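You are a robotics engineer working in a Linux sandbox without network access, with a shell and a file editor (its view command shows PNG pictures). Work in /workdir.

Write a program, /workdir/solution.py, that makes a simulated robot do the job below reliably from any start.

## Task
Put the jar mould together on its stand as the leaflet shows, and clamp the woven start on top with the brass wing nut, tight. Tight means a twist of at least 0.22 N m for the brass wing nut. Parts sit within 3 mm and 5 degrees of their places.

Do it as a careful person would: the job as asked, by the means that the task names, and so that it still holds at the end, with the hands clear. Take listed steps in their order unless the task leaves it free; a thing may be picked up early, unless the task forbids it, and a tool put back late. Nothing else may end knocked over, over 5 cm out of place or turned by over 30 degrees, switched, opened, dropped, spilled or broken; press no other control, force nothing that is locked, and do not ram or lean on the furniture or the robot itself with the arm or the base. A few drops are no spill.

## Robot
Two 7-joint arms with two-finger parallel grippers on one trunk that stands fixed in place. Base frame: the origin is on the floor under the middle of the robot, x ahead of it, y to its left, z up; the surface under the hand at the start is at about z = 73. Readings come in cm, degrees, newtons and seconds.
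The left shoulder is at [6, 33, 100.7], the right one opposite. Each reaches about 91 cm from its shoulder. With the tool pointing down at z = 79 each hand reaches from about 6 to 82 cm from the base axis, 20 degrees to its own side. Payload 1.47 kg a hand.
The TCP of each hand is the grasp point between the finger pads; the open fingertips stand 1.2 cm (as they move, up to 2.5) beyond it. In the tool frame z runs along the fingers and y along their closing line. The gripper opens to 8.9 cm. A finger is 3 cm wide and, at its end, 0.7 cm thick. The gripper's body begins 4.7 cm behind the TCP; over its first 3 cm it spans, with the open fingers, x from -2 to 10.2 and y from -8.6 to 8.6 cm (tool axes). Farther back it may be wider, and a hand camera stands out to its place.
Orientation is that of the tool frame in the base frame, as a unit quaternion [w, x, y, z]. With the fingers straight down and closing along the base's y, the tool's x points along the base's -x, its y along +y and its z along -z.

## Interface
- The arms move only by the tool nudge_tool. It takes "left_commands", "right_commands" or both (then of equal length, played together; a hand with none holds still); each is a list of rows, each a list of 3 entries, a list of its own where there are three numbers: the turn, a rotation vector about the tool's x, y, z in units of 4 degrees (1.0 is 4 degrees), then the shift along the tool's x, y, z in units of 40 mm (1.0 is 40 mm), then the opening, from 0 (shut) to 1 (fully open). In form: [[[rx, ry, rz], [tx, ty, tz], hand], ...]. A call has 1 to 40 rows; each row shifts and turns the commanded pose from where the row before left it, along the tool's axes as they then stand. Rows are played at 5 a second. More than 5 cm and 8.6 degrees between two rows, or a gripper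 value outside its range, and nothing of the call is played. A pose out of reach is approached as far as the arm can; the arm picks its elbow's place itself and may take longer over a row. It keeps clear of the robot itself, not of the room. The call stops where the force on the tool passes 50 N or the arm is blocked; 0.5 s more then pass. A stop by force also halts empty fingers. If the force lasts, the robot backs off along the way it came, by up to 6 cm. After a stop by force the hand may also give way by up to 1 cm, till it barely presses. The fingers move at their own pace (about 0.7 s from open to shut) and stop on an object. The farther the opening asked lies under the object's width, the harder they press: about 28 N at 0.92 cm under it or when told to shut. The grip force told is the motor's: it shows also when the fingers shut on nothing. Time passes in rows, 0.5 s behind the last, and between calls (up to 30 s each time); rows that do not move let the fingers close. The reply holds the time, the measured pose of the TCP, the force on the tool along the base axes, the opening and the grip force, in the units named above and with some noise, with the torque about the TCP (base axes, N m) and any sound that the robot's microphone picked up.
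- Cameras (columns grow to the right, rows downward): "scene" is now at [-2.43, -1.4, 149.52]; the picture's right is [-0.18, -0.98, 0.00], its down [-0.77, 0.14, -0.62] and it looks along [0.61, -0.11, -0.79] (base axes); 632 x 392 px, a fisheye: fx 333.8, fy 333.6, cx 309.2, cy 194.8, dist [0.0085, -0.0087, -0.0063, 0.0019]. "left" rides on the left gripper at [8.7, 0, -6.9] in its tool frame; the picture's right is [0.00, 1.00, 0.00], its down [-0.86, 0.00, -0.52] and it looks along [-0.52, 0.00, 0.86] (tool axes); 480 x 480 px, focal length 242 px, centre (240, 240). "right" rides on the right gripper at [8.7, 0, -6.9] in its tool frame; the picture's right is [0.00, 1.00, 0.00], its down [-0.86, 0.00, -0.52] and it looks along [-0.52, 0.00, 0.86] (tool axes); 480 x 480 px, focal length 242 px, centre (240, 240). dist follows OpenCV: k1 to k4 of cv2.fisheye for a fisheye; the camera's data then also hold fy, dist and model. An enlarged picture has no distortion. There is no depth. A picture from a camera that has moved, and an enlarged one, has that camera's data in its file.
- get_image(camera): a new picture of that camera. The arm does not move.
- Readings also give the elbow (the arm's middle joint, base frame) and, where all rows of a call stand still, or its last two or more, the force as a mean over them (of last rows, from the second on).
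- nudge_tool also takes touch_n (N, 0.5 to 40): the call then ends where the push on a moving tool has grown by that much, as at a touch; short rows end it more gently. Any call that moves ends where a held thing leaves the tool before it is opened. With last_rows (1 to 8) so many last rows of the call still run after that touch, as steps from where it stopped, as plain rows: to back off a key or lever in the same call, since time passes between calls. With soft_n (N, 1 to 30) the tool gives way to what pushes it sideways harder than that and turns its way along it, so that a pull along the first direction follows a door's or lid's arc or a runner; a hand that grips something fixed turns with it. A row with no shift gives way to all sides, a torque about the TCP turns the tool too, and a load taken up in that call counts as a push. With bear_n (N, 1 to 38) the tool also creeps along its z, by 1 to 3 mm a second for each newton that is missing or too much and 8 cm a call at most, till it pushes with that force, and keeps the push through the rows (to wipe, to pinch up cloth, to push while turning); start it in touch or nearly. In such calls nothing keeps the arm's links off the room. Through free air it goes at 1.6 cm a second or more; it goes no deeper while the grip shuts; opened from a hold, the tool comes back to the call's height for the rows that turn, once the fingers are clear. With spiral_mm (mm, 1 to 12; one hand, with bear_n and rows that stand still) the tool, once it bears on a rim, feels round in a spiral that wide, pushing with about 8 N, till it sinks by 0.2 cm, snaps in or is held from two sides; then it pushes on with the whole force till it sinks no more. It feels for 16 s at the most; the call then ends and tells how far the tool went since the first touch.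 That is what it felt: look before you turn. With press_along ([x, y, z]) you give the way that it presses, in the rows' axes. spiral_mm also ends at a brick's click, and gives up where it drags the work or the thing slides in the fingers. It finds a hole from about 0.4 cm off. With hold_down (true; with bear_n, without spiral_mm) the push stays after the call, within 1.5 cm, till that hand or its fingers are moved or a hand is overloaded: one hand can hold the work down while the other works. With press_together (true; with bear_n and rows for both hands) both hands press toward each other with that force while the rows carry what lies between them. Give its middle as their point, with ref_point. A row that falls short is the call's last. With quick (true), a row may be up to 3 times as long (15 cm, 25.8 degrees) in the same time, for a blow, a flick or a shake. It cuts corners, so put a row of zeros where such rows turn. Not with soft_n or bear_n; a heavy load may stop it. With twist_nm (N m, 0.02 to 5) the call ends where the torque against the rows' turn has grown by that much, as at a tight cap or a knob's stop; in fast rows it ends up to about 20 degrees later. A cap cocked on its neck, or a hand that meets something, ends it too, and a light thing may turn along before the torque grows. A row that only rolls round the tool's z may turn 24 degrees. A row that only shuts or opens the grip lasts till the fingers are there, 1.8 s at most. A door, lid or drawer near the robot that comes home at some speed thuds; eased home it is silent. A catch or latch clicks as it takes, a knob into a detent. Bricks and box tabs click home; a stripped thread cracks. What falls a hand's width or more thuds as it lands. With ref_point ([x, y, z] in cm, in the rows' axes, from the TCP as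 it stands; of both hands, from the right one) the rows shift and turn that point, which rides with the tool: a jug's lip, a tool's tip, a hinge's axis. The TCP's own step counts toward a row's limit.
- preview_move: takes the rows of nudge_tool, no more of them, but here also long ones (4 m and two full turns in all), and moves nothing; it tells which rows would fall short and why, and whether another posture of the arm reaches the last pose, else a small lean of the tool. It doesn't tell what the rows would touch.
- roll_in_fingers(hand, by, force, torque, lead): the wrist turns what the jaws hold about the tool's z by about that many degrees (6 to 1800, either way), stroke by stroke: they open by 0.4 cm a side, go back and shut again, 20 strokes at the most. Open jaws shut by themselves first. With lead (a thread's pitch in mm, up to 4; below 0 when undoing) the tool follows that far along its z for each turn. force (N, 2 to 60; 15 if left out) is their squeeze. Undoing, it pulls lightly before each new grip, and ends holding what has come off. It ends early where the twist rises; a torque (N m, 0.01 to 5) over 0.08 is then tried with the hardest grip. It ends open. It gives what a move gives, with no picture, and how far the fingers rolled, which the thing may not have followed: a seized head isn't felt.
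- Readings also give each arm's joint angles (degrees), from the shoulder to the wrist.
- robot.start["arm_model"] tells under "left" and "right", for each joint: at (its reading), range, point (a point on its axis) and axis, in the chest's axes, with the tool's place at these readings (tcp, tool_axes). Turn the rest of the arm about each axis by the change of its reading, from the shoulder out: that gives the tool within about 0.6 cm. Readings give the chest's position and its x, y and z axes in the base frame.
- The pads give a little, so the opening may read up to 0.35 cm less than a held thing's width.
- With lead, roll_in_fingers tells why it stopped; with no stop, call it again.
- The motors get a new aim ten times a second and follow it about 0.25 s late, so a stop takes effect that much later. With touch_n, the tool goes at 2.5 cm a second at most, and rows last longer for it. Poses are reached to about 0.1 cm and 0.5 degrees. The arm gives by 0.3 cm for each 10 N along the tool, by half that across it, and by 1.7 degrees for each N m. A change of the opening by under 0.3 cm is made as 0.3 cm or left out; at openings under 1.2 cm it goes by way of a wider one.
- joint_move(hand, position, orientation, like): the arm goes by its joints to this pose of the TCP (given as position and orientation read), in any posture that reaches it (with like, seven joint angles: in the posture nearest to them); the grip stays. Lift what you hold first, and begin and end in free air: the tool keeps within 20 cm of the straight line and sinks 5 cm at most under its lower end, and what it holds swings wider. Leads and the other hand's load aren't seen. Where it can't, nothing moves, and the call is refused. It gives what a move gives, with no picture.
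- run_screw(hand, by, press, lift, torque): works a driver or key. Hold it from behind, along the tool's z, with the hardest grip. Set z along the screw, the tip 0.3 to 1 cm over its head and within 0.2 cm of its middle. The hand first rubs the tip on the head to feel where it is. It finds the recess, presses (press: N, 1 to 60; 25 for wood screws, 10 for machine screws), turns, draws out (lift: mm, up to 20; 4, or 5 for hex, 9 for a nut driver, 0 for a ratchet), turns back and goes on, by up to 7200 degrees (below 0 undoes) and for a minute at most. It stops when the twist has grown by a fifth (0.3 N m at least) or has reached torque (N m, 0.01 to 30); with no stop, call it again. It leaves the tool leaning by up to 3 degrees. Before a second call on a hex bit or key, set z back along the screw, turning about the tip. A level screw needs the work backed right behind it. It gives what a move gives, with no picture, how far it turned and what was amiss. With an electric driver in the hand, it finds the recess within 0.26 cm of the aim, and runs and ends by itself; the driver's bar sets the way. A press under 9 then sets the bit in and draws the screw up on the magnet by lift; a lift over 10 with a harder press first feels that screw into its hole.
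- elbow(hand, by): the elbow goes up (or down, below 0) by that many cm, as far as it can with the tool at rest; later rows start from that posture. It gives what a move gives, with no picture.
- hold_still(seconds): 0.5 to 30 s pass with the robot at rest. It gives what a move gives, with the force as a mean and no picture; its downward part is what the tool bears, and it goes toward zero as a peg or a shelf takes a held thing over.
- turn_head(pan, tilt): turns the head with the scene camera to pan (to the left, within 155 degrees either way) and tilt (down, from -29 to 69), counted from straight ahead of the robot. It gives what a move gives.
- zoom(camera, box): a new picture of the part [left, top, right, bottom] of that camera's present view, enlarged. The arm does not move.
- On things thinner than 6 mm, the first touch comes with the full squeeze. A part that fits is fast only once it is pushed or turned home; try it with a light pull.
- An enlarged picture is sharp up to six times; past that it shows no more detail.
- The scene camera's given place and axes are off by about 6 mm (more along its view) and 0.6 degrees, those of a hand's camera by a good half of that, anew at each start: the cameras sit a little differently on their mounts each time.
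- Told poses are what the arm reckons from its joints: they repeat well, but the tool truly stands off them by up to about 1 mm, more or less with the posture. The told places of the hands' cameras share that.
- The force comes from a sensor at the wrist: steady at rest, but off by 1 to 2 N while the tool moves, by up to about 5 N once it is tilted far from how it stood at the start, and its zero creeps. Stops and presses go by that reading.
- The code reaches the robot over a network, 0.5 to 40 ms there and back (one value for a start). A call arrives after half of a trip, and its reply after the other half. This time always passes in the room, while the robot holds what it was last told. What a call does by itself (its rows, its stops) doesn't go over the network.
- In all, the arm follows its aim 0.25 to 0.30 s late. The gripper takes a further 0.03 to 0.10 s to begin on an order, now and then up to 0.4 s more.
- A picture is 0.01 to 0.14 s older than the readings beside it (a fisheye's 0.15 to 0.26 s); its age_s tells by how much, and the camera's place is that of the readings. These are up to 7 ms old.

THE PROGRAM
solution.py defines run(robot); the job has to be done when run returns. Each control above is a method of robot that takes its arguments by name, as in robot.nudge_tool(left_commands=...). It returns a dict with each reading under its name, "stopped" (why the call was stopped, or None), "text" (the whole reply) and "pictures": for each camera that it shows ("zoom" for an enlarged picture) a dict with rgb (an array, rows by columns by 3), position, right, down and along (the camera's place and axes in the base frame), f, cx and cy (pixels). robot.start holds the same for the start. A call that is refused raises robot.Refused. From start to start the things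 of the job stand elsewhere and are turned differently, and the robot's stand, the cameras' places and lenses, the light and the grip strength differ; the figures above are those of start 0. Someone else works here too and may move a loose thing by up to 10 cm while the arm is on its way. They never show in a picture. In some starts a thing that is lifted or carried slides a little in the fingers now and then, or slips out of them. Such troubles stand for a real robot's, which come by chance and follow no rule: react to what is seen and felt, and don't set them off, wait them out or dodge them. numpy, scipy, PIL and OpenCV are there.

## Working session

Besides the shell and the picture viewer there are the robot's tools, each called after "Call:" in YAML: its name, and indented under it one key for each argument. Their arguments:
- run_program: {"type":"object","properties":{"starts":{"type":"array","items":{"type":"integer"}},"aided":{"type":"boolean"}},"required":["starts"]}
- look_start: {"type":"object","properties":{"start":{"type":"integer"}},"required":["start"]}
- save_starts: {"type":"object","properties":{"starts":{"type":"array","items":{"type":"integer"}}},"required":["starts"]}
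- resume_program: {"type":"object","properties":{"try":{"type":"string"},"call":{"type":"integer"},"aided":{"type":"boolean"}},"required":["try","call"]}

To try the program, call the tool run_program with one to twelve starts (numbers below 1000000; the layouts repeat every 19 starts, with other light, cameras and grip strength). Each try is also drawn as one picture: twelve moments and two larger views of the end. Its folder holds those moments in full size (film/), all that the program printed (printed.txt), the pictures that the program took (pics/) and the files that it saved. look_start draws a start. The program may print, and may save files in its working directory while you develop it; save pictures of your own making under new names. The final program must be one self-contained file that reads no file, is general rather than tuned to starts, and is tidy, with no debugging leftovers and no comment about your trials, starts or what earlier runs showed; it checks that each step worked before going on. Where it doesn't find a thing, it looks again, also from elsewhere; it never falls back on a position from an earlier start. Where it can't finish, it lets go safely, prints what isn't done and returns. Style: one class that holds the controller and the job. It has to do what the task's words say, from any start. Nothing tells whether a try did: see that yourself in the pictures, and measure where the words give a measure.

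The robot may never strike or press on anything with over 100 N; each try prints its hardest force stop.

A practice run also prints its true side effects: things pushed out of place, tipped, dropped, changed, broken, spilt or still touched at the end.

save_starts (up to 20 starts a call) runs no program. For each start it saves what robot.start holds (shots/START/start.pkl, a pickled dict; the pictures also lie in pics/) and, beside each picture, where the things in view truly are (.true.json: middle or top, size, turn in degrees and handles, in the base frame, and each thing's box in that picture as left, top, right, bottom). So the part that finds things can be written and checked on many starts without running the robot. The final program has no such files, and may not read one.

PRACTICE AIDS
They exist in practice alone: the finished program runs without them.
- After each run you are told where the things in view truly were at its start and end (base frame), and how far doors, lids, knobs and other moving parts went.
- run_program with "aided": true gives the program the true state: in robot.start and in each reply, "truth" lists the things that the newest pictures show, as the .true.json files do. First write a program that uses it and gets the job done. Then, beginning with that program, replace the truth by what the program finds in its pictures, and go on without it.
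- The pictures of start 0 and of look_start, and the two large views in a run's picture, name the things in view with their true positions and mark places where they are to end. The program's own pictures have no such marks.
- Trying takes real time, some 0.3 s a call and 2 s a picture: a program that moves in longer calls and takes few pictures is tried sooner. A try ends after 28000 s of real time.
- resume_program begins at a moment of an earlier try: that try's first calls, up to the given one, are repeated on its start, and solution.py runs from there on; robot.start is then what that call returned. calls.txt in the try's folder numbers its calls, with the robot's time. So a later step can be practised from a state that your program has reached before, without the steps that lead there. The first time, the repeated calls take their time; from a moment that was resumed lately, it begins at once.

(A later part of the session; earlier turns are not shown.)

```bash
cd /workdir && sed -n 64,105p src/b_vision.py; echo ------; cat src/c_arm.py
```

```text
def likeness(kind, view, point):
    """How like a kind each pixel looks, from 0 to 1: by its colour or, if it has none, its stripes."""
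    if kind.name not in view.likeness:
        if kind.colour is None:
            window = np.ones((int(0.8 * pixels_per_cm(view, point)) | 1,) * 2)
            light, dark = (cv2.morphologyEx(view.image[..., 0], operation, window)
                           for operation in (cv2.MORPH_CLOSE, cv2.MORPH_OPEN))
            amount = (7.5 - 10 * dark / (light + 1)).clip(0, 1)
        else:
            off = (view.tint - view.tint.clip(*np.transpose(kind.colour))) / 0.05
            amount = np.exp(-0.5 * dot(off, off))
        view.likeness[kind.name] = amount.astype(np.float32)
    return view.likeness[kind.name]


def shows_table(view, points):
    """At which points a view shows the bare table."""
    pixels = project(view, points)
    return in_picture(view, pixels) & (abs(sample(view.tint, pixels)).max(-1) < 0.12)


def in_sight(thing, points, eye, others):
    """Which of these points of a thing none of the others hides from the eye."""
    seen = np.ones(len(points), bool)
    line = centre_of(thing) - eye
    for other in others:
        aside = centre_of(other) - eye
        aside -= line * np.clip(aside @ line / (line @ line), 0, 1)
        if other is not thing and norm(aside) < other.kind.radius + thing.kind.radius:
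            local = apply(inv(other.pose), np.vstack([eye, points]))
            for body in other.kind.bodies:
                seen &= ~hides(body, local[1:], local[0], other.kind.radius / 60)
    return seen


def facing(kind, points, eye):
    """Which of these points the thing itself does not hide, all in its own frame."""
    return ~np.any([hides(body, points, eye, 0.02) for body in kind.bodies], axis=0)


------

# ---------------------------------------------------------------- the arms and the room they need

SIDE = {'left': 1, 'right': -1}
OTHER = {'left': 'right', 'right': 'left'}
SHOULDER = {hand: np.array([6, 33 * side, 100.7]) for hand, side in SIDE.items()}
WRIST_BACK, WRIST_OFFSET, ARM_LENGTH = 24.7, 7.6, 64.9
MOST_TILT, MOST_ROLL = 92, 158
STAND_OFF = 1.5           # how far from a part the fingertips come to rest
HAND_CAMERA = frame(Y, (-0.857, 0, -0.515), (-0.515, 0, 0.857), (8.7, 0, -6.9))    # in the tool frame

CELL = 0.2
MAP_CORNER, MAP_SHAPE = np.array([0, -100]), (600, 1000)
LEEWAYS = ((0, -0.06), (0.6, 0.6), (1.2, 1.4), (2.4, 3.0))    # sideways and upward, by level

HAND_BODY = surface([box((-2.2, 3.2), (-5.2, 5.2), (-16, -4.7)), box((-5.5, -2), (-1.5, 1.5), (-12.5, -8)),
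                     box((8, 11), (-1.4, 1.4), (-10, -6.4)), box((3, 8), (-.5, .5), (-12, -9)),
                     lathe((4, -22), (4, -16))], 1.8)


def tip_reach(gap):
    """How far the fingertips stand beyond the TCP; they swing forward as they shut."""
    return np.sqrt(5.5 ** 2 - (np.asarray(gap) / 2 - 0.9) ** 2) - 3.0


def finger_points(gap, width):
    """Points, in the tool frame, on the room that the fingers sweep in shutting from gap to width."""
    tip, inner, outer = tip_reach(width), width / 2 + 0.1, gap / 2
    section = [(inner, tip), ((inner + outer) / 2 + 0.35, tip), (outer + 0.7, tip),
               (inner, tip - 1.2), (outer + 1.3, tip - 1.2), (outer + 1.3, tip - 2.8),
               (outer + 1.3, tip - 4.4)]
    knuckle, elbow = 5.5 + 0.35 * gap, -3.6 - 0.37 * gap
    linkage = [(knuckle, elbow), ((knuckle + outer + 1.3) / 2, (elbow + tip - 4.4) / 2)]
    return np.array([(x, side * y, z) for side in (-1, 1)
                     for xs, corners in ((np.linspace(-1.55, 1.55, 6), section), ((-1, 1), linkage))
                     for x in xs for y, z in corners])


def finger_things(tool, gap):
    """The fingers as things that hide others from the hand's camera."""
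    things = []
    for side in (-1, 1):
        inner, outer = side * gap / 2, side * (gap / 2 + 1.4)
        bodies = [box((-1.7, 1.7), (inner, outer), (-5, tip_reach(gap) + 0.1)),
                  box((-1.3, 1.3), (inner, side * 9), (-7, -2.5)),
                  box((-2, 3.3), (0, side * 9), (-9, -4.6))]
        things.append(Record(pose=tool, kind=Record(bodies=bodies, centre=np.zeros(3), radius=5.0)))
    return things


def arm_state(hand, at, axis):
    """For tool places and directions: how many cm of reach are left, and the forearm's direction."""
    out = at - WRIST_BACK * axis - SHOULDER[hand]
    along = dot(out, axis)
    across = norm(out - along[..., None] * axis, axis=-1)
    spare = ARM_LENGTH - np.hypot(across - WRIST_OFFSET, along)
    elbow = np.sqrt(spare.clip(0, 30))[..., None] * np.array([0, 2.8 * SIDE[hand], 3.0])
    return spare, unit(out - elbow)


def coordinates(hand, T):
    """Place, lean and roll of a tool. The roll is 0 in the middle of the last joint's range."""
    axis = T[..., :3, 2]
    _, forearm = arm_state(hand, T[..., :3, 3], axis)
    roll = -np.degrees(np.arctan2(dot(forearm, T[..., :3, 1]), dot(forearm, T[..., :3, 0])))
    lean = unit(axis[..., :2]) * np.radians(angle_between(axis, -Z))[..., None]
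    return np.concatenate([T[..., :3, 3], lean, roll[..., None]], -1)


def tool_at(hand, c):
    """The tool poses with these coordinates."""
    tilt = norm(c[..., 3:5], axis=-1, keepdims=True)
    axis = np.concatenate([np.sin(tilt) * unit(c[..., 3:5]), -np.cos(tilt)], -1)
    _, forearm = arm_state(hand, c[..., :3], axis)
    sideways, roll = unit(np.cross(axis, forearm)), np.radians(c[..., 5:])
    x = np.cos(roll) * np.cross(sideways, axis) + np.sin(roll) * sideways
    return frame(x, np.cross(axis, x), axis, c[..., :3])


def distance(a, b):
    """About how far the hand's outer parts move between two sets of coordinates."""
    change = a - b
    return norm(change[..., :3], axis=-1) + 15 * norm(change[..., 3:5], axis=-1) + 0.15 * abs(change[..., 5])


def between(a, b, step):
    return np.linspace(a, b, int(distance(a, b) / step) + 2)[1:]


def strain(hand, T, least_spare=0.8):
    """What tool poses cost the arm; infinite where it cannot take them."""
    at, axis = T[..., :3, 3], T[..., :3, 2]
    spare, forearm = arm_state(hand, at, axis)
    tilt, bend = angle_between(axis, -Z), angle_between(axis, forearm)
    roll, wrist = abs(coordinates(hand, T)[..., 5]), at - WRIST_BACK * axis
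    apart = norm(wrist - SHOULDER[OTHER[hand]], axis=-1)
    cost = ((tilt / 32) ** 2 + 0.3 * (3 - spare).clip(0) + (roll - 120).clip(0) / 30
            + (45 - bend).clip(0) / 10 + (bend - 125).clip(0) / 10 + (45 - apart).clip(0) / 5)
    able = ((spare > least_spare) & (spare < 47) & (tilt < MOST_TILT) & (roll < MOST_ROLL)
            & (bend > 22) & (wrist[..., 0] > 14) & (apart > 30))
    return np.where(able, cost, np.inf)


def raise_map(heights, T, body):
    """Raises a height map to the top of a solid."""
    corners = (apply(T, body.corners)[:, :2] - MAP_CORNER) / CELL
    low = corners.min(0).clip(0, MAP_SHAPE).astype(int)
    high = (corners.max(0) + 2).clip(0, MAP_SHAPE).astype(int)
    window = slice(low[0], high[0]), slice(low[1], high[1])
    cells = np.moveaxis(np.mgrid[window], 0, -1) * CELL + MAP_CORNER
    planes = body.planes @ inv(T)
    rise = np.where(abs(planes[:, 2]) < 1e-6, 1e-6, planes[:, 2])
    level = -(cells @ planes[:, :2].T + planes[:, 3]) / rise
    top, bottom = level[..., rise > 0].min(-1), level[..., rise < 0].max(-1)
    heights[window] = np.maximum(heights[window], np.where(top >= bottom, top, 0))


def height_maps(things, table):
    """The height of whatever stands at each place, widened and raised by each level's leeway."""
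    heights, maps = np.full(MAP_SHAPE, table, np.float32), []
    for level, (sideways, upward) in enumerate(LEEWAYS):
        for thing in things if level < 2 else ():
            for body in thing.kind.guards if level else thing.kind.bodies:
                raise_map(heights, thing.pose, body)
        disc = cv2.getStructuringElement(cv2.MORPH_ELLIPSE, (2 * round(sideways / CELL) + 1,) * 2)
        maps.append(cv2.dilate(heights, disc) + upward)
    return np.array(maps)


def room(maps, level, points):
    """How high points are over a level's map."""
    cells = ((points[..., :2] - MAP_CORNER) / CELL + 0.5).clip(0, np.subtract(MAP_SHAPE, 1)).astype(int)
    return points[..., 2] - maps[level, cells[..., 0], cells[..., 1]]


def least_room(maps, level, poses, points):
    """For each of a stack of poses, the least room under a set of points that rides with it."""
    to_cells = np.diag([1 / CELL, 1 / CELL, 1, 1])[:3] @ pose((*(CELL / 2 - MAP_CORNER), 0))
    rows = np.swapaxes(to_cells @ poses, 0, 1).astype(np.float32)
    i, j, z = rows @ np.c_[points, np.ones(len(points))].T.astype(np.float32)
    cells = i.clip(0, MAP_SHAPE[0] - 1).astype(np.int32) + np.int32(MAP_SHAPE[0] * level)[..., None]
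    cells = cells * MAP_SHAPE[1] + j.clip(0, MAP_SHAPE[1] - 1).astype(np.int32)
    return (z - maps.take(cells)).min(1)


def is_free(maps, level, hand, tools, points):
    """For a stack of tool poses: whether these points of fingers and load, the hand and the arm have room."""
    level = np.broadcast_to(level, len(tools))
    free = least_room(maps, level, tools, points) > 0
    left = np.flatnonzero(free)
    for chunk in np.array_split(left, len(left) // 300 + 1):
        T = tools[chunk]
        _, forearm = arm_state(hand, T[:, :3, 3], T[:, :3, 2])
        link = unit(forearm - dot(forearm, T[:, :3, 2])[:, None] * T[:, :3, 2])
        wrist = apply(T, -WRIST_BACK * Z)
        arm = np.stack([wrist - offset * link - back * forearm for offset, back in (
            (0, 0), (4, 0), (8, 0), (8, 4), (8, 8), (8, 12), (8, 16))], 1)
        free[chunk] = ((least_room(maps, level[chunk].clip(1), T, HAND_BODY) > 0)
                       & (room(maps, 3, arm).min(1) > 4))
    return free


def waypoints(ends):
    """Coordinates that a route may pass: round each end, and scattered between the ends."""
    chance, count = np.random.default_rng(0), 700
    around = np.vstack([ring(5, z, range(0, 360, 45)) for z in (1, 5)]
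                       + [z * Z for z in (2, 5, 9, 14, 20)])
    progress = chance.uniform(-0.15, 1.15, (count, 1)) + np.outer(chance.normal(0, 0.3, count),
                                                                  (0, 0, 0, 1, 1, 1))
    scatter = chance.normal(0, (9, 9, 7, 0.1, 0.1, 8), (count, 6)) * chance.uniform(0.1, 1.3, (count, 1))
    scatter[:, 2] = abs(scatter[:, 2])
    return np.vstack([end + np.c_[around, 0 * around] for end in ends]
                     + [ends[0] + progress.clip(0, 1) * (ends[1] - ends[0]) + scatter])


def route_with_leeway(maps, hand, start, goal, gap, load, wish):
    """Closely spaced tool poses from start to goal, or None.

    Away from its ends the route keeps the leeway of the level wished for. A load is carried low.
    """
    ends, points = coordinates(hand, np.array([start, goal])), np.vstack([finger_points(gap, gap), load])
    levels = [is_free(maps, np.arange(4), hand, np.array([T] * 4), points).sum() - 1 for T in (start, goal)]

    def passable(c):
        tools, near = tool_at(hand, c), distance(c[:, None], ends)
        level = (levels + near / 4.5).min(1).clip(0, wish).astype(int)
        able = np.isfinite(strain(hand, tools, 0.4)) | (near[:, 0] < 5)
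        return able & (is_free(maps, level, hand, tools, points) | (near.min(1) < 0.8))

    nodes = waypoints(ends)
    nodes = np.vstack([ends[0], nodes[passable(nodes)][:250], ends[1]])
    lengths = distance(nodes[:, None], nodes) + 3
    if len(load):
        height = least_room(maps, np.zeros(len(nodes)), tool_at(hand, nodes), load)
        lengths *= 1 + (height[:, None] + height).clip(0) / 40
    ahead, cost, came_from = 1.4 * lengths[-1], np.full(len(nodes), np.inf), {}
    cost[0], lengths[:, 0] = 0, np.inf
    for _ in range(2500):
        offers = cost[:, None] + lengths + ahead
        i, j = np.unravel_index(offers.argmin(), offers.shape)
        if np.isinf(offers[i, j]):
            break
        if all(passable(between(nodes[i], nodes[j], step)).all() for step in (3.0, 0.8)):
            cost[j], came_from[j] = cost[i] + lengths[i, j], i
            lengths[:, j] = np.inf
        elif j < len(nodes) - 1:
            ahead[j] += 3
        lengths[i, j] = np.inf
        if np.isfinite(cost[-1]):
            legs = []
            while j:
                legs.insert(0, between(nodes[came_from[j]], nodes[j], 2.6))
                j = came_from[j]
            return tool_at(hand, np.vstack([part for leg in legs for part in (leg, leg[-1])]))
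    return None


def find_route(maps, hand, start, goal, gap, load):
    """A route with ample leeway if there is one, else one with little, else None."""
    routes = (route_with_leeway(maps, hand, start, goal, gap, load, wish)
              for wish in (2 if len(load) else 3, 1))
    return next((route for route in routes if route is not None), None)


def rows_through(start, poses, opening, step, turn):
    """Rows for nudge_tool that lead from a pose through others in straight lines."""
    rows = []
    for goal in poses:
        shift, rotation = goal[:3, 3] - start[:3, 3], turn_between(start, goal)
        count = int(max(norm(shift) / step, norm(rotation) / turn)) + 1
        for k in range(count):
            axes = pose(turn=rotation * k / count)[:3, :3] @ start[:3, :3]
            rows.append([(rotation @ axes / count / 4).tolist(), (shift @ axes / count / 4).tolist(),
                         float(opening)])
        start = goal
    return rows


# ---------------------------------------------------------------- grips

def list_grips(kind):
    """All the sound ways to hold a kind of part, as tool poses in the part's frame, with their costs.

    Grips that differ only in place form a group; the more alike two groups, the nearer their numbers.
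    """
    cloud, found = surface(kind.bodies, 0.2), []
    asides, depths = (a.ravel() for a in np.meshgrid(np.arange(-2, 3) * 0.55, np.arange(0.07, 1.7, 0.13)))
    for family, way in enumerate(kind.pinches):
        middle, tip = way.points.mean(0), tip_reach(way.width)
        sag = kind.weight * np.cross(way.closing, cloud.mean(0) - middle)
        leans = (10, 20, 30, 45, 58, 75, 90) + (105, 120, 135, 155) * way.all_needed
        for lean in (0, *leans, *np.negative(leans)):
            approach = apply(pose(turn=lean * way.closing), -Y if way.closing[2] else -Z)
            base = frame(np.cross(way.closing, approach), way.closing, approach, middle)
            points, contacts = apply(inv(base), cloud), apply(inv(base), way.points)
            across = abs(points[:, 1])
            beside = points[(across > way.width / 2 + 0.12) & (across < way.gap / 2 + 1.4)]
            for aside, depth in zip(asides, depths):
                inward = np.minimum(1.45 - abs(contacts[:, 0] - aside), depth - contacts[:, 2])
                covered = (np.min if way.all_needed else np.mean)((0.3 + 1.6 * inward).clip(0, 1))
                blocked = ((abs(beside[:, 0] - aside) < 1.62) & (beside[:, 2] < depth + 0.1)).any()
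                if covered < 0.3 or blocked or points[:, 2].min() < depth - tip - 4.2:
                    continue
                cost = (way.cost + 4 * (1 - covered) ** 2 + 10 * (way.all_needed and covered < 0.75)
                        + 0.15 * abs(aside) + 0.1 * abs(depth - 0.8))
                within = points[(abs(points[:, 0] - aside) < 2) & (across < way.gap / 2 + 1)]
                for flipped in (0, 1) if kind.symmetry == 1 or middle[1] else (0,):
                    found.append(dict(
                        tool=base @ pose((aside, 0, depth - tip), 180 * flipped * Z), cost=cost, sag=sag,
                        width=way.width, gap=way.gap, squeeze=way.squeeze, depth=depth - within[:, 2].min(),
                        group=2000 * family + 5 * lean + flipped, plain=not (family or lean or aside)))
    return Record(**{key: np.array([grip[key] for grip in found]) for key in found[0]})


def twins(kind, T):
    """The poses in which a part looks the same as in this one."""
    return np.array([T @ pose(turn=a * Z) for a in np.arange(kind.symmetry) * 360 / kind.symmetry])


def grip_costs(maps, hand, grips, poses, manner):
    """What it costs to have each grip on a part in each of these poses; by grip and pose.

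    The hand must be able to come and go along its axis, and to take the part along its way. The
    part's weight should not swing it round between the pads.
    """
    costs = strain(hand, poses @ grips.tool[:, None]) + (grips.sag @ poses[:, 2, :3].T / 3) ** 2
    for width, gap in np.unique(np.c_[grips.width, grips.gap], axis=0):
        fingers = finger_points(gap, width) * (1.1, 1, 1)
        rows, columns = np.nonzero(np.isfinite(costs) & (grips.width[:, None] == width))
        tools = poses[columns] @ grips.tool[rows]
        back = -tools[:, :3, 2] * (grips.depth[rows, None] + STAND_OFF)
        shifts = [manner.slack * Z + share * back for share in (0, 0.5, 1)]
        shifts += [offset_from(poses[columns], offset) for offset in manner.way]
        cost = costs[rows, columns]
        for shift in shifts:
            left = np.flatnonzero(np.isfinite(cost))
            T = moved(tools[left], shift[left])
            cost[left] = np.where(is_free(maps, 0, hand, T, fingers),
                                  np.maximum(cost[left], strain(hand, T)), np.inf)
        for level in (0, 1):
            cost += 0.4 * (least_room(maps, level, tools, fingers) < 0)
        costs[rows, columns] = cost
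    return costs


def offset_from(T, offset):
    """A step of a part's way in base axes: so far along the part's x, and so high."""
    return offset[0] * T[..., :3, 0] + offset[1] * Z


def lift_from(maps, part):
    """How far up a part has to go to be clear of what it stands in."""
    return max(2.5, 0.8 - room(maps, 0, apply(part.pose, part.kind.cloud)).min())


def best_of_groups(grips, costs):
    """Which grip of each sort is the cheapest."""
    order = np.argsort(costs)
    order = order[np.isfinite(costs[order])]
    return order[np.unique(grips.group[order], return_index=True)[1]]
```

```bash
cd /workdir && sed -n 1,500p src/d_job.py
```

```text
# ---------------------------------------------------------------- the job

PARTS = (WIDE, NARROW, CORE, HOOP, DISC, NUT)
PLAIN = Record(way=[(0, 2.9)], slack=0.0, caught=0.9, spiral=np.inf)    # to the table or a rack
DOWN = pose(turn=180 * Y)
PARK = {hand: pose((24, 50 * side, 112), 90 * side * Z) @ DOWN for hand, side in SIDE.items()}
PARK_JOINTS = [18, -57, -30, 125.5, -25.5, 106, -96]
EXTRA_MOVE = 2.2          # what it costs to set a part down on the way and take it anew
KIT_RADIUS = 58           # how far from the stand the kit is laid out
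FAIR_FIT, GOOD_FIT, SURE_FIT = 0.45, 0.6, 0.8
# Offsets to try for a part that sticks: along the camera's view, where it is least sure, and across.
FEELING_ROUND = ((0, 0), (.2, 0), (-.2, 0), (0, .18), (0, -.18), (.4, 0), (-.4, 0), (.2, .2), (-.2, -.2))
MOST_TROUBLES, SAME_TROUBLES = 30, 8      # when to give up: after so many in all, or alike in a row
MISHAPS = RuntimeError, ValueError, IndexError    # a failed step, or sums that find no answer
TIGHT = 0.34              # N m, with a margin over what is asked


class MouldBuilder:
    """The controller and the job. A step that goes wrong raises RuntimeError."""

    def __init__(self, robot):
        self.robot, self.state = robot, robot.start
        self.errors = {camera: np.zeros(6) for camera in ('scene', *HANDS)}
        self.gaps = {hand: robot.start[hand + '_finger_gap'] for hand in HANDS}
        self.grips = {kind.name: list_grips(kind) for kind in PARTS}
        self.troubles, self.failures, self.misses, self.pushed_at = [], [], [], []
        self.table = 73.0
        self.things, self.tiles, self.holes, self.seats = [], [], [], []
        self.stand = self.area = self.held = self.lens = self.tight_at = None

    # ------------------------------------------------------------ moving

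    def call(self, control, **arguments):
        try:
            self.state = {**self.state, **getattr(self.robot, control)(**arguments)}
        except self.robot.Refused as refusal:
            raise RuntimeError(f'{control} was refused: {refusal}') from refusal
        if self.held:
            self.held.part.pose = self.tool(self.held.hand) @ self.held.at
        return self.state

    def tool(self, hand):
        w, x, y, z = self.state[hand + '_orientation']
        return frame(*Rotation.from_quat([x, y, z, w]).as_matrix().T, self.state[hand + '_position'])

    def gap(self, hand):
        return self.state[hand + '_finger_gap']

    def play(self, hand, rows, **options):
        """Plays rows and tells whether something stopped them."""
        for first in range(0, len(rows), 40):
            self.call('nudge_tool', **{hand + '_commands': rows[first:first + 40]}, **options)
            stopped = self.state['stopped'] or ''
            if self.held and ('left the tool' in stopped or self.gap(hand) < self.held.gap - 0.2):
                self.lose_hold()
            if stopped:
                return True
        return False

    def lose_hold(self):
        part, self.held = self.held.part, None
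        self.forget(part)
        raise RuntimeError(f'the {part.kind.name} slipped out of the fingers')

    def follow(self, hand, poses, step, turn, **options):
        rows = rows_through(self.tool(hand), poses, self.gaps[hand] / FULL_GAP, step, turn)
        return self.play(hand, rows, **options)

    def feel(self, hand, shift, touch, step=0.5):
        """Shifts the tool slowly and tells whether it touched something."""
        return self.follow(hand, [moved(self.tool(hand), shift)], step, 4, touch_n=touch)

    def rest(self, hand, **options):
        self.play(hand, [[[0, 0, 0], [0, 0, 0], self.gaps[hand] / FULL_GAP]] * 3, **options)

    def bearing_down(self, hand, force):
        return {'bear_n': force, 'press_along': (-self.tool(hand)[2, :3]).tolist()}

    def set_gap(self, hand, gap):
        gap = float(np.clip(gap, 0, FULL_GAP))
        if gap != self.gaps[hand]:
            self.gaps[hand] = gap
            self.rest(hand)

    def settle(self, hand, goal):
        """A short move that brings the tool, or the origin of what it holds, exactly to its place."""
        point = self.held.at[:3, 3] if self.held else np.zeros(3)
        touched = self.follow(hand, [goal], 0.5, 2, touch_n=6)
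        for _ in range(2):
            miss = (apply(goal, point) - apply(self.tool(hand), point)).round(1)
            if miss.any() and not touched:
                touched = self.feel(hand, miss, 6)
        if touched or norm(apply(goal, point) - apply(self.tool(hand), point)) > 0.3:
            raise RuntimeError(f'the {hand} hand is kept from its place')

    def others(self, *excepted):
        return [thing for thing in self.things if all(thing is not one for one in excepted)]

    def maps(self, *excepted):
        return height_maps(self.others(*excepted), self.table)

    def in_reach(self, hand, goals):
        """Whether the arm can go through these tool poses, one after the other."""
        marks = coordinates(hand, np.array([self.tool(hand), *goals]))
        poses = tool_at(hand, np.vstack([between(a, b, 14) for a, b in zip(marks, marks[1:])]))
        rows = rows_through(self.tool(hand), poses, self.gaps[hand] / FULL_GAP, 40, 120)
        try:
            return 'every row is in reach' in self.robot.preview_move(
                **{hand + '_commands': rows[:40]})['text']
        except self.robot.Refused:
            return False

    def travel(self, hand, goal):
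        """Takes the hand and its load to a tool pose, round what is in the way; slowly where it is tight."""
        load = apply(self.held.at, self.held.part.kind.cloud) if self.held else np.zeros((0, 3))
        maps, gap = self.maps(self.held and self.held.part), self.gap(hand)
        route = find_route(maps, hand, self.tool(hand), goal, gap, load)
        if route is None:
            raise RuntimeError(f'there is no free way for the {hand} hand')
        tight = ~is_free(maps, 2, hand, route, np.vstack([finger_points(gap, gap), load]))
        tight = np.convolve(tight, (1, 1))[:-1] > 0
        for stretch in np.split(np.arange(len(route)), np.flatnonzero(np.diff(tight)) + 1):
            if self.follow(hand, route[stretch], 3, 8, **({'touch_n': 15} if tight[stretch[0]] else {})):
                raise RuntimeError(f'the {hand} hand met something on its way')
        if norm((self.tool(hand) - goal)[:3, 3]) > 1.5:
            raise RuntimeError(f'the {hand} hand did not get through')

    def is_parked(self, hand):
        return np.allclose(self.state[hand + '_joint angles'], PARK_JOINTS, atol=12)

    def park(self, hand):
        """Takes an arm out of the way and out of the head's view, and unwinds its joints."""
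        if self.stand and not self.is_parked(hand):
            with suppress(RuntimeError):
                self.travel(hand, PARK[hand])
        if self.is_parked(hand):
            return
        rise = 106 - self.tool(hand)[2, 3]
        if rise > 0:
            self.feel(hand, rise * Z, 10)
        x, y, z, w = Rotation.from_matrix(PARK[hand][:3, :3]).as_quat().tolist()
        with suppress(RuntimeError):
            self.call('joint_move', hand=hand, position=PARK[hand][:3, 3].tolist(),
                      orientation=[w, x, y, z], like=PARK_JOINTS)
        if norm((self.tool(hand) - PARK[hand])[:3, 3]) > 10:
            raise RuntimeError(f'the {hand} arm does not get out of the way')

    def make_room_for(self, hand):
        """Parks the other arm, and this one as well if its shoulder has wound up towards its end."""
        self.park(OTHER[hand])
        first, _, third = self.state[hand + '_joint angles'][:3]
        if abs(first) > 115 or abs(third) > 85:
            self.park(hand)

    # ------------------------------------------------------------ looking

    def zoom(self, camera, pixel, half, size):
        left, top = np.clip(pixel - half, 0, np.subtract(size, 2 * half)).astype(int).tolist()
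        box = [left, top, left + 2 * half, top + 2 * half]
        return self.call('zoom', camera=camera, box=box)['pictures']['zoom']

    def scene_view(self, point, half=95):
        """An enlarged picture from the head's camera, so many of its pixels round a point."""
        lens, mount = self.lens, camera_pose(self.lens)
        matrix = np.array([[lens['f'], 0, lens['cx']], [0, lens['fy'], lens['cy']], [0, 0, 1]])
        pixel = cv2.fisheye.projectPoints(apply(inv(mount), point).reshape(1, 1, 3), np.zeros(3),
                                          np.zeros(3), matrix, np.array(lens['dist']))[0].ravel()
        picture = self.zoom('scene', pixel, half, lens['rgb'].shape[1::-1])
        return make_view(picture, 'scene', mount, self.errors['scene'], [])

    def hand_view(self, hand, points, margin=1.0):
        """An enlarged picture from a hand's camera that takes in these points."""
        local = apply(inv(self.tool(hand) @ HAND_CAMERA), points)
        depth = local[:, 2:].clip(2)
        pixels, spare = 240 + 242 * local[:, :2] / depth, 242 * margin / depth
        low, high = (pixels - spare).min(0).clip(0, 480), (pixels + spare).max(0).clip(0, 480)
        picture = self.zoom(hand, (low + high) / 2, int(max(40, *(high - low) / 2)), (480, 480))
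        return make_view(picture, hand, camera_pose(picture), self.errors[hand],
                         finger_things(self.tool(hand), self.gap(hand)))

    def look_at(self, hand, thing, margin=1.0):
        return self.hand_view(hand, apply(thing.pose, thing.kind.cloud), margin)

    def refit(self, thing, views, shift, turn, axes=np.eye(4)):
        """Corrects a thing's pose by about so much and tells how well the views bear it out."""
        prior, results = belief(thing, shift, turn, axes), []
        slid = match(thing.kind, [thing.pose], views[0], self.others(thing), 2 * np.max(shift))
        shares = 0.1, 0.05, 0.025, 0.012, 0.012
        for thing.pose, first in [(prior.pose, 0), (prior.pose, 2)] + [(T, 1) for _, T in slid]:
            fit([prior], views, self.things, shares[first:])
            results.append((np.mean([quality(thing, view, self.things, 0.7) for view in views]), thing.pose))
        goodness, thing.pose = max(results, key=lambda result: result[0])
        return goodness

    def survey(self):
        """Parks the arms and pictures the table with the head's camera."""
        for hand in HANDS:
            self.park(hand)
        self.call('turn_head', pan=0, tilt=52)
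        self.lens = self.call('get_image', camera='scene')['pictures']['scene']
        self.tiles = [self.scene_view((55, y, self.table + 3)) for y in (-48, -12, 24)]

    def overviews(self):
        """Pictures the table from high above it with the hands' cameras."""
        views = []
        for hand, side in SIDE.items():
            self.set_gap(hand, FULL_GAP)
            for x, y, turn in ((46, 22, 60), (40, 5, 30)):
                self.travel(hand, pose((x, side * y, 112), side * turn * Z) @ DOWN)
                views.append(self.hand_view(hand, apply(self.tool(hand) @ HAND_CAMERA, [54 * Z]), 32))
            self.park(hand)
        return views

    def viewpoints(self, hand, thing, away):
        """The tool poses from which a hand's camera sees a thing from so far, with their costs."""
        turns = np.array([pose(turn=azimuth * Z) @ pose(turn=(180 - tilt) * Y)
                          for azimuth in range(0, 360, 15) for tilt in (-30, -15, 0, 15, 30)])
        tools = moved(turns, centre_of(thing) - apply(turns, apply(HAND_CAMERA, away * Z)))
        costs = strain(hand, tools, 2.0)
        costs[~is_free(self.maps(), 3, hand, tools, finger_points(FULL_GAP, 0))] = np.inf
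        tools, costs = tools[np.isfinite(costs)], costs[np.isfinite(costs)]
        points = apply(thing.pose, thing.kind.skin[::8])
        seen = [in_sight(thing, points, eye, self.things).mean()
                for eye in apply(tools, HAND_CAMERA[:3, 3])]
        return tools, costs + 8 * (1 - np.array(seen))

    def go_round(self, hand, thing, away, count):
        """Takes a hand's camera to up to so many unlike viewpoints on a thing, pausing at each."""
        self.make_room_for(hand)
        tools, costs = self.viewpoints(hand, thing, away)
        sights, unlike = tools[:, :3] @ HAND_CAMERA[:, 2], np.full(len(tools), 48.0)
        for _ in range(3 * count):
            if not count or not np.isfinite(costs).any():
                return
            way = distance(coordinates(hand, tools), coordinates(hand, self.tool(hand)))
            best = np.argmin(0.5 * costs + way / 40 - unlike / 12)
            costs[best] = np.inf
            if self.in_reach(hand, [tools[best]]):
                self.travel(hand, tools[best])
                unlike = np.minimum(unlike, angle_between(sights, sights[best]))
                count -= 1
                yield

    # ------------------------------------------------------------ finding things

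    def search(self, kind, views, poses, others, floor=None, places=None, within=None):
        """Likely poses of a kind, on a floor or on whatever is there, by quality; the best first."""
        height = np.mean([apply(T, kind.centre)[2] for T in poses])
        maps, found = height_maps(others, self.table), []
        for view in views:
            points = places or [
                ray_point(view, spot, floor + height) if floor else landing(view, spot, maps, height)
                for spot in coloured_spots(kind, view, others, self.area, 7)]
            here = [np.append(point[:2], floor or max(point[2] - height, self.table))
                    for point in points if most_central(views, point) is view]
            found += sightings(kind, view, others, here, poses, within or 0.5 * kind.radius + 2.5)
        return sorted(found, key=lambda f: -f[0])

    def add(self, kind, T):
        self.things.append(Record(kind=kind, pose=T))
        return self.things[-1]

    def forget(self, thing):
        self.things = self.others(thing)

    def distrust(self, part):
        """Forgets a part, and asks for better evidence before it is believed to be there again."""
        self.forget(part)
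        self.misses.append((part.kind, centre_of(part)))

    def all_of(self, *kinds):
        return [thing for thing in self.things if any(thing.kind is kind for kind in kinds)]

    def find_laid_out(self, kind, views, places=None, within=None):
        """Finds a thing that stands as the kit is laid out; None if there is none."""
        found = self.search(kind, views, resting_poses(kind, [Z], 15), self.things,
                            self.table + kind.foot, places, within)
        return self.add(kind, found[0][1]) if found and found[0][0] > FAIR_FIT else None

    def find_kit(self, views):
        """Finds the stand, the racks with their staves and what else is in plain view."""
        places, bare = bare_table(views, self.table)
        if bare.sum() < 500:
            raise RuntimeError('the table is not in view')
        self.area = whole_table = solid(np.vstack([places[bare] - Z, places[bare] + Z]))
        stand = self.find_laid_out(STAND, views)
        if not stand:
            raise RuntimeError('the stand is not in view')
        near = places[bare & (norm(places - centre_of(stand), axis=-1) < KIT_RADIUS)]
        self.area = solid(np.vstack([near - Z, near + Z]))
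        racks = []
        for kind in (NARROW, WIDE):
            staves = [centre_of(stave) for _ in range(3) if (stave := self.find_laid_out(kind, views))]
            racks.append(staves and self.find_laid_out(RACK, views, [np.mean(staves, 0)],
                                                       17 - 5 * len(staves)))
        if not all(racks):
            raise RuntimeError('the racks are not in view')
        leftward = centre_of(racks[1]) - centre_of(racks[0])
        stand.pose = max(twins(STAND, stand.pose), key=lambda T: T[:3, 1] @ leftward)
        behind = apply(stand.pose, (25, 0, 10))
        self.find_laid_out(LEAFLET, [self.scene_view(behind, 190)], [behind], 20)
        self.find_laid_out(CORE, views)
        self.find_laid_out(HOOP, views)
        if disc := self.find_laid_out(DISC, views):
            self.find_laid_out(BOARD, views, [centre_of(disc)], 6)
        self.stand, self.area = stand, whole_table

    def feel_table(self, hand):
        """Measures the table's height with the shut fingertips."""
        maps = self.maps()
        tools = np.array([pose(spot + (tip_reach(0) + 1.5) * Z, roll * Z) @ DOWN
                          for spot in self.free_spots(4, maps) for roll in range(0, 360, 30)])
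        costs = strain(hand, tools, 2.0) + distance(coordinates(hand, tools),
                                                    coordinates(hand, self.tool(hand))) / 40
        costs += 9 * ~is_free(maps, 1, hand, tools, finger_points(0, 0))
        self.set_gap(hand, 0)
        self.travel(hand, tools[costs.argmin()])
        if not self.feel(hand, -3 * Z, 2.5, 0.2):
            raise RuntimeError('the table is not felt where it is seen')
        self.table = self.tool(hand)[2, 3] - tip_reach(0)
        self.feel(hand, 1.5 * Z, 10)

    def calibrate(self):
        """Corrects all cameras and all poses together, from several looks at the same things."""
        views, leaflets = list(self.tiles), self.all_of(LEAFLET)
        known = self.others(*leaflets)
        for hand in HANDS:
            self.set_gap(hand, FULL_GAP)
            for _ in self.go_round(hand, self.stand, 33, 4):
                wide, close = (self.look_at(hand, self.stand, margin) for margin in (99, 1))
                line_up(wide, known)
                fixed = [belief(thing, 0.001, 0.001) for thing in known]
                fit(fixed, [wide], self.things, (0.2, 0.1, 0.05), wobble=2)
                close.nudge += wide.nudge
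                views += [wide, close]
        cameras = {view.camera for view in views}
        self.level(known)
        fit([belief(thing, (3, 3, 0.3), (0.2, 0.2, 5)) for thing in known], views, self.things,
            (0.1, 0.07, 0.05, 0.025), 0.06, cameras)
        if min(quality(self.stand, view, self.things) for view in views[-1:len(self.tiles):-2]) < 0.4:
            raise RuntimeError('the looks at the stand do not agree')
        self.table = self.stand.pose[2, 3] - STAND.foot
        self.feel_table(hand)
        self.level(known)
        fit([belief(thing, (1, 1, 0.005), (0.1, 0.1, 5)) for thing in known], views, self.things,
            (0.05, 0.025, 0.012, 0.012), 0.06, cameras)
        self.level(leaflets)
        fit([belief(leaflet, (3, 3, 0.01), (0.01, 0.01, 10)) for leaflet in leaflets], views, self.things,
            (0.2, 0.2, 0.1, 0.05, 0.025))
        self.holes = [stave.pose[:3, 3] for stave in self.all_of(WIDE, NARROW)]
        for disc in self.all_of(DISC):
            self.add(PEG, pose(disc.pose[:3, 3]))

    def level(self, things):
        """Sets things upright at the heights at which the kit is laid out."""
        for thing in things:
            T = turned(thing.pose, turn_between(np.eye(4), with_up(thing.pose[:3, 2])), centre_of(thing))
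            thing.pose = moved(T, (self.table + thing.kind.foot - T[2, 3]) * Z)

    def rate(self, part, views, maps):
        """Fits a part's pose to the views; 0 if it cannot lie so, else how well the best two agree."""
        fit([belief(part, 1, 10)], views, self.things, (0.15, 0.1, 0.05, 0.025, 0.012))
        cloud = apply(part.pose, part.kind.cloud)
        if (cloud[:, 2].min() < self.table - 1 or clashes(part, self.others(part))
                or room(maps, 0, cloud).min() > 2):
            return 0.0
        return np.mean(sorted(quality(part, view, self.things) for view in views)[-2:])

    def rate_seated_core(self, core, views):
        """How well the views agree with the core in its seat, where it is mostly hidden and in shade."""
        core.pose = self.stand.pose
        self.refit(core, views, (0.15, 0.15, 0.3), 1)
        return np.mean(sorted(quality(core, view, self.things, 1, 0.1) for view in views)[-2:]) + 0.05

    def explain(self, part, views):
        """Tries ever more unusual poses until one suits the views; tells how well the best does."""
        kind, others, maps, centre = part.kind, self.others(part), self.maps(part), centre_of(part)
        pairs = [(views[-1], views[-2]), (views[-2], views[-1])]
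        ranking = [(self.rate(part, views, maps), part.pose)]
        if kind is CORE and norm(centre - centre_of(self.stand)) < 6:
            ranking.append((self.rate_seated_core(part, views), self.stand.pose))
            ranking.sort(key=lambda entry: -entry[0])
        for stage in range(4):
            for view, other_view in pairs if ranking[0][0] < 0.92 else ():
                if stage:
                    guesses = [guess for _, T in ranking[:4 - stage]
                               for guess in match(kind, tipped(kind, T), view, others, 1.5)[:2]]
                else:
                    poses = resting_poses(kind, kind.rests, 15)
                    guesses = self.search(kind, [view], poses, others, places=[centre])[:4]
                    guesses += [guess for guess in self.search(kind, [view], poses, others)
                                if norm(apply(guess[1], kind.centre) - centre) < 2 * kind.radius + 4][:2]
                for _, T in guesses:
                    for part.pose in (T, in_depth(kind, T, view, other_view, others)):
                        ranking.append((self.rate(part, views, maps), part.pose))
                ranking.sort(key=lambda entry: -entry[0])
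            if not 0.3 < ranking[0][0] < SURE_FIT:
                break
        goodness, part.pose = ranking[0]
        return goodness

    def inspect(self, part, least=GOOD_FIT):
        """Looks at a part from several sides and works out how it lies; forgets it if it is not there."""
        hand = min(HANDS, key=lambda hand: norm(SHOULDER[hand] - centre_of(part)))
        self.set_gap(hand, FULL_GAP)
        views, goodness = [], 0
        for _ in self.go_round(hand, part, 2 * part.kind.radius + 18, 4):
            views.append(self.hand_view(hand, centre_of(part)[None], part.kind.radius + 4))
            if len(views) > 1:
                goodness = self.explain(part, views)
                if not 0.3 < goodness < SURE_FIT:
                    break
        if goodness < max(least, GOOD_FIT + 0.07 * self.doubts(part.kind, centre_of(part))):
            self.forget(part)
            return False
        if self.ground(part):
            self.refit(part, views, (0.3, 0.3, 0.01), (0.2, 0.2, 3))
        return True

    def doubts(self, kind, centre):
        """From 0 to 3: more where such a part was reached for in vain, and most outside the kit."""
        if norm(centre - centre_of(self.stand)) > KIT_RADIUS:
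            return 3
        return min(3, sum(missed is kind and norm(centre - place) < 5 for missed, place in self.misses))

    def ground(self, part):
        """Sets a part's pose down on what it stands on, and level if it nearly is; tells if it could."""
        T, axis = part.pose, part.pose[:3, 2] * np.sign(part.pose[2, 2])
        if angle_between(axis, Z) < 7:
            T = turned(T, turn_between(np.eye(4), with_up(axis)), centre_of(part))
        height = room(self.maps(part), 0, apply(T, part.kind.corners)).min() + LEEWAYS[0][1]
        if abs(height) < 0.45:
            part.pose = moved(T, -height * Z)
        return abs(height) < 0.45

    def outlooks(self):
        """Sets of views that between them cover the table: the head's first, then the hands'."""
        yield self.tiles
        yield [self.scene_view((x, y, self.table)) for x, y in (
            (30, -40), (30, 10), (55, 60), (55, -80))]
        for x, y in ((0, 0), (15, 22), (15, -22), (-14, 22), (-14, -22), (5, 45), (5, -45)):
            spot = Record(kind=DISC, pose=moved(self.stand.pose, (x, y, -2)))
            hand = min(HANDS, key=lambda hand: norm(SHOULDER[hand] - centre_of(spot)))
            self.set_gap(hand, FULL_GAP)
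            for _ in self.go_round(hand, spot, 32, 2):
                yield [self.look_at(hand, spot, 99)]

    def locate(self, kind):
        """Finds a part that may lie anywhere and any way up, or may have fallen into its seat."""
        poses = resting_poses(kind, kind.rests, 15)
        seats = [seat for seat in self.open_seats()[:1] if seat.kind is kind]
        for views in self.outlooks():
            tried = []
            for goodness, T in self.search(kind, views, poses, self.things):
                centre = apply(T, kind.centre)
                if (goodness > 0.3 + 0.1 * self.doubts(kind, centre) and len(tried) < 2
                        and all(norm(centre - other) > 4 for other in tried)):
                    tried.append(centre)
                    if self.inspect(part := self.add(kind, T)):
                        return part
            if seats and self.inspect(part := self.add(kind, seats.pop().pose), SURE_FIT):
                return part
        raise RuntimeError(f'the {kind.name} is nowhere to be seen')

    def find_missing(self):
        """Looks for the parts whose places are not known, so that no route runs into them."""
        for kind in PARTS:
            with suppress(RuntimeError):
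                for _ in range(sum(seat.kind is kind for seat in self.seats) - len(self.all_of(kind))):
                    self.locate(kind)

    def check_parts(self, parts, views):
        """Inspects those of the parts that should be in plain view and are not seen where they were."""
        for part in parts:
            others, qualities = self.others(part), []
            for view in views:
                if outline(part, view, others, 100).share > 0.4:
                    fitted = Record(kind=part.kind, pose=part.pose)
                    fit([belief(fitted, 0.1, 1)], [view], others, (0.025, 0.012))
                    qualities.append(quality(fitted, view, others, 0.3))
            if max(qualities, default=1) < 0.5:
                self.inspect(part)

    def check_mould(self):
        """Looks from two sides whether the seated parts are still in their places."""
        seated = [part for part in self.all_of(*PARTS) if self.is_seated(part)]
        hand = min(HANDS, key=lambda hand: norm(self.tool(hand)[:3, 3] - centre_of(self.stand)))
        if seated:
            self.set_gap(hand, FULL_GAP)
            self.check_parts(seated, [self.look_at(hand, self.stand)
                                      for _ in self.go_round(hand, self.stand, 30, 2)])

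    def take_stock(self):
        self.survey()
        self.check_parts(self.all_of(*PARTS), self.tiles)

    # ------------------------------------------------------------ planning

    def lay_out_seats(self):
```

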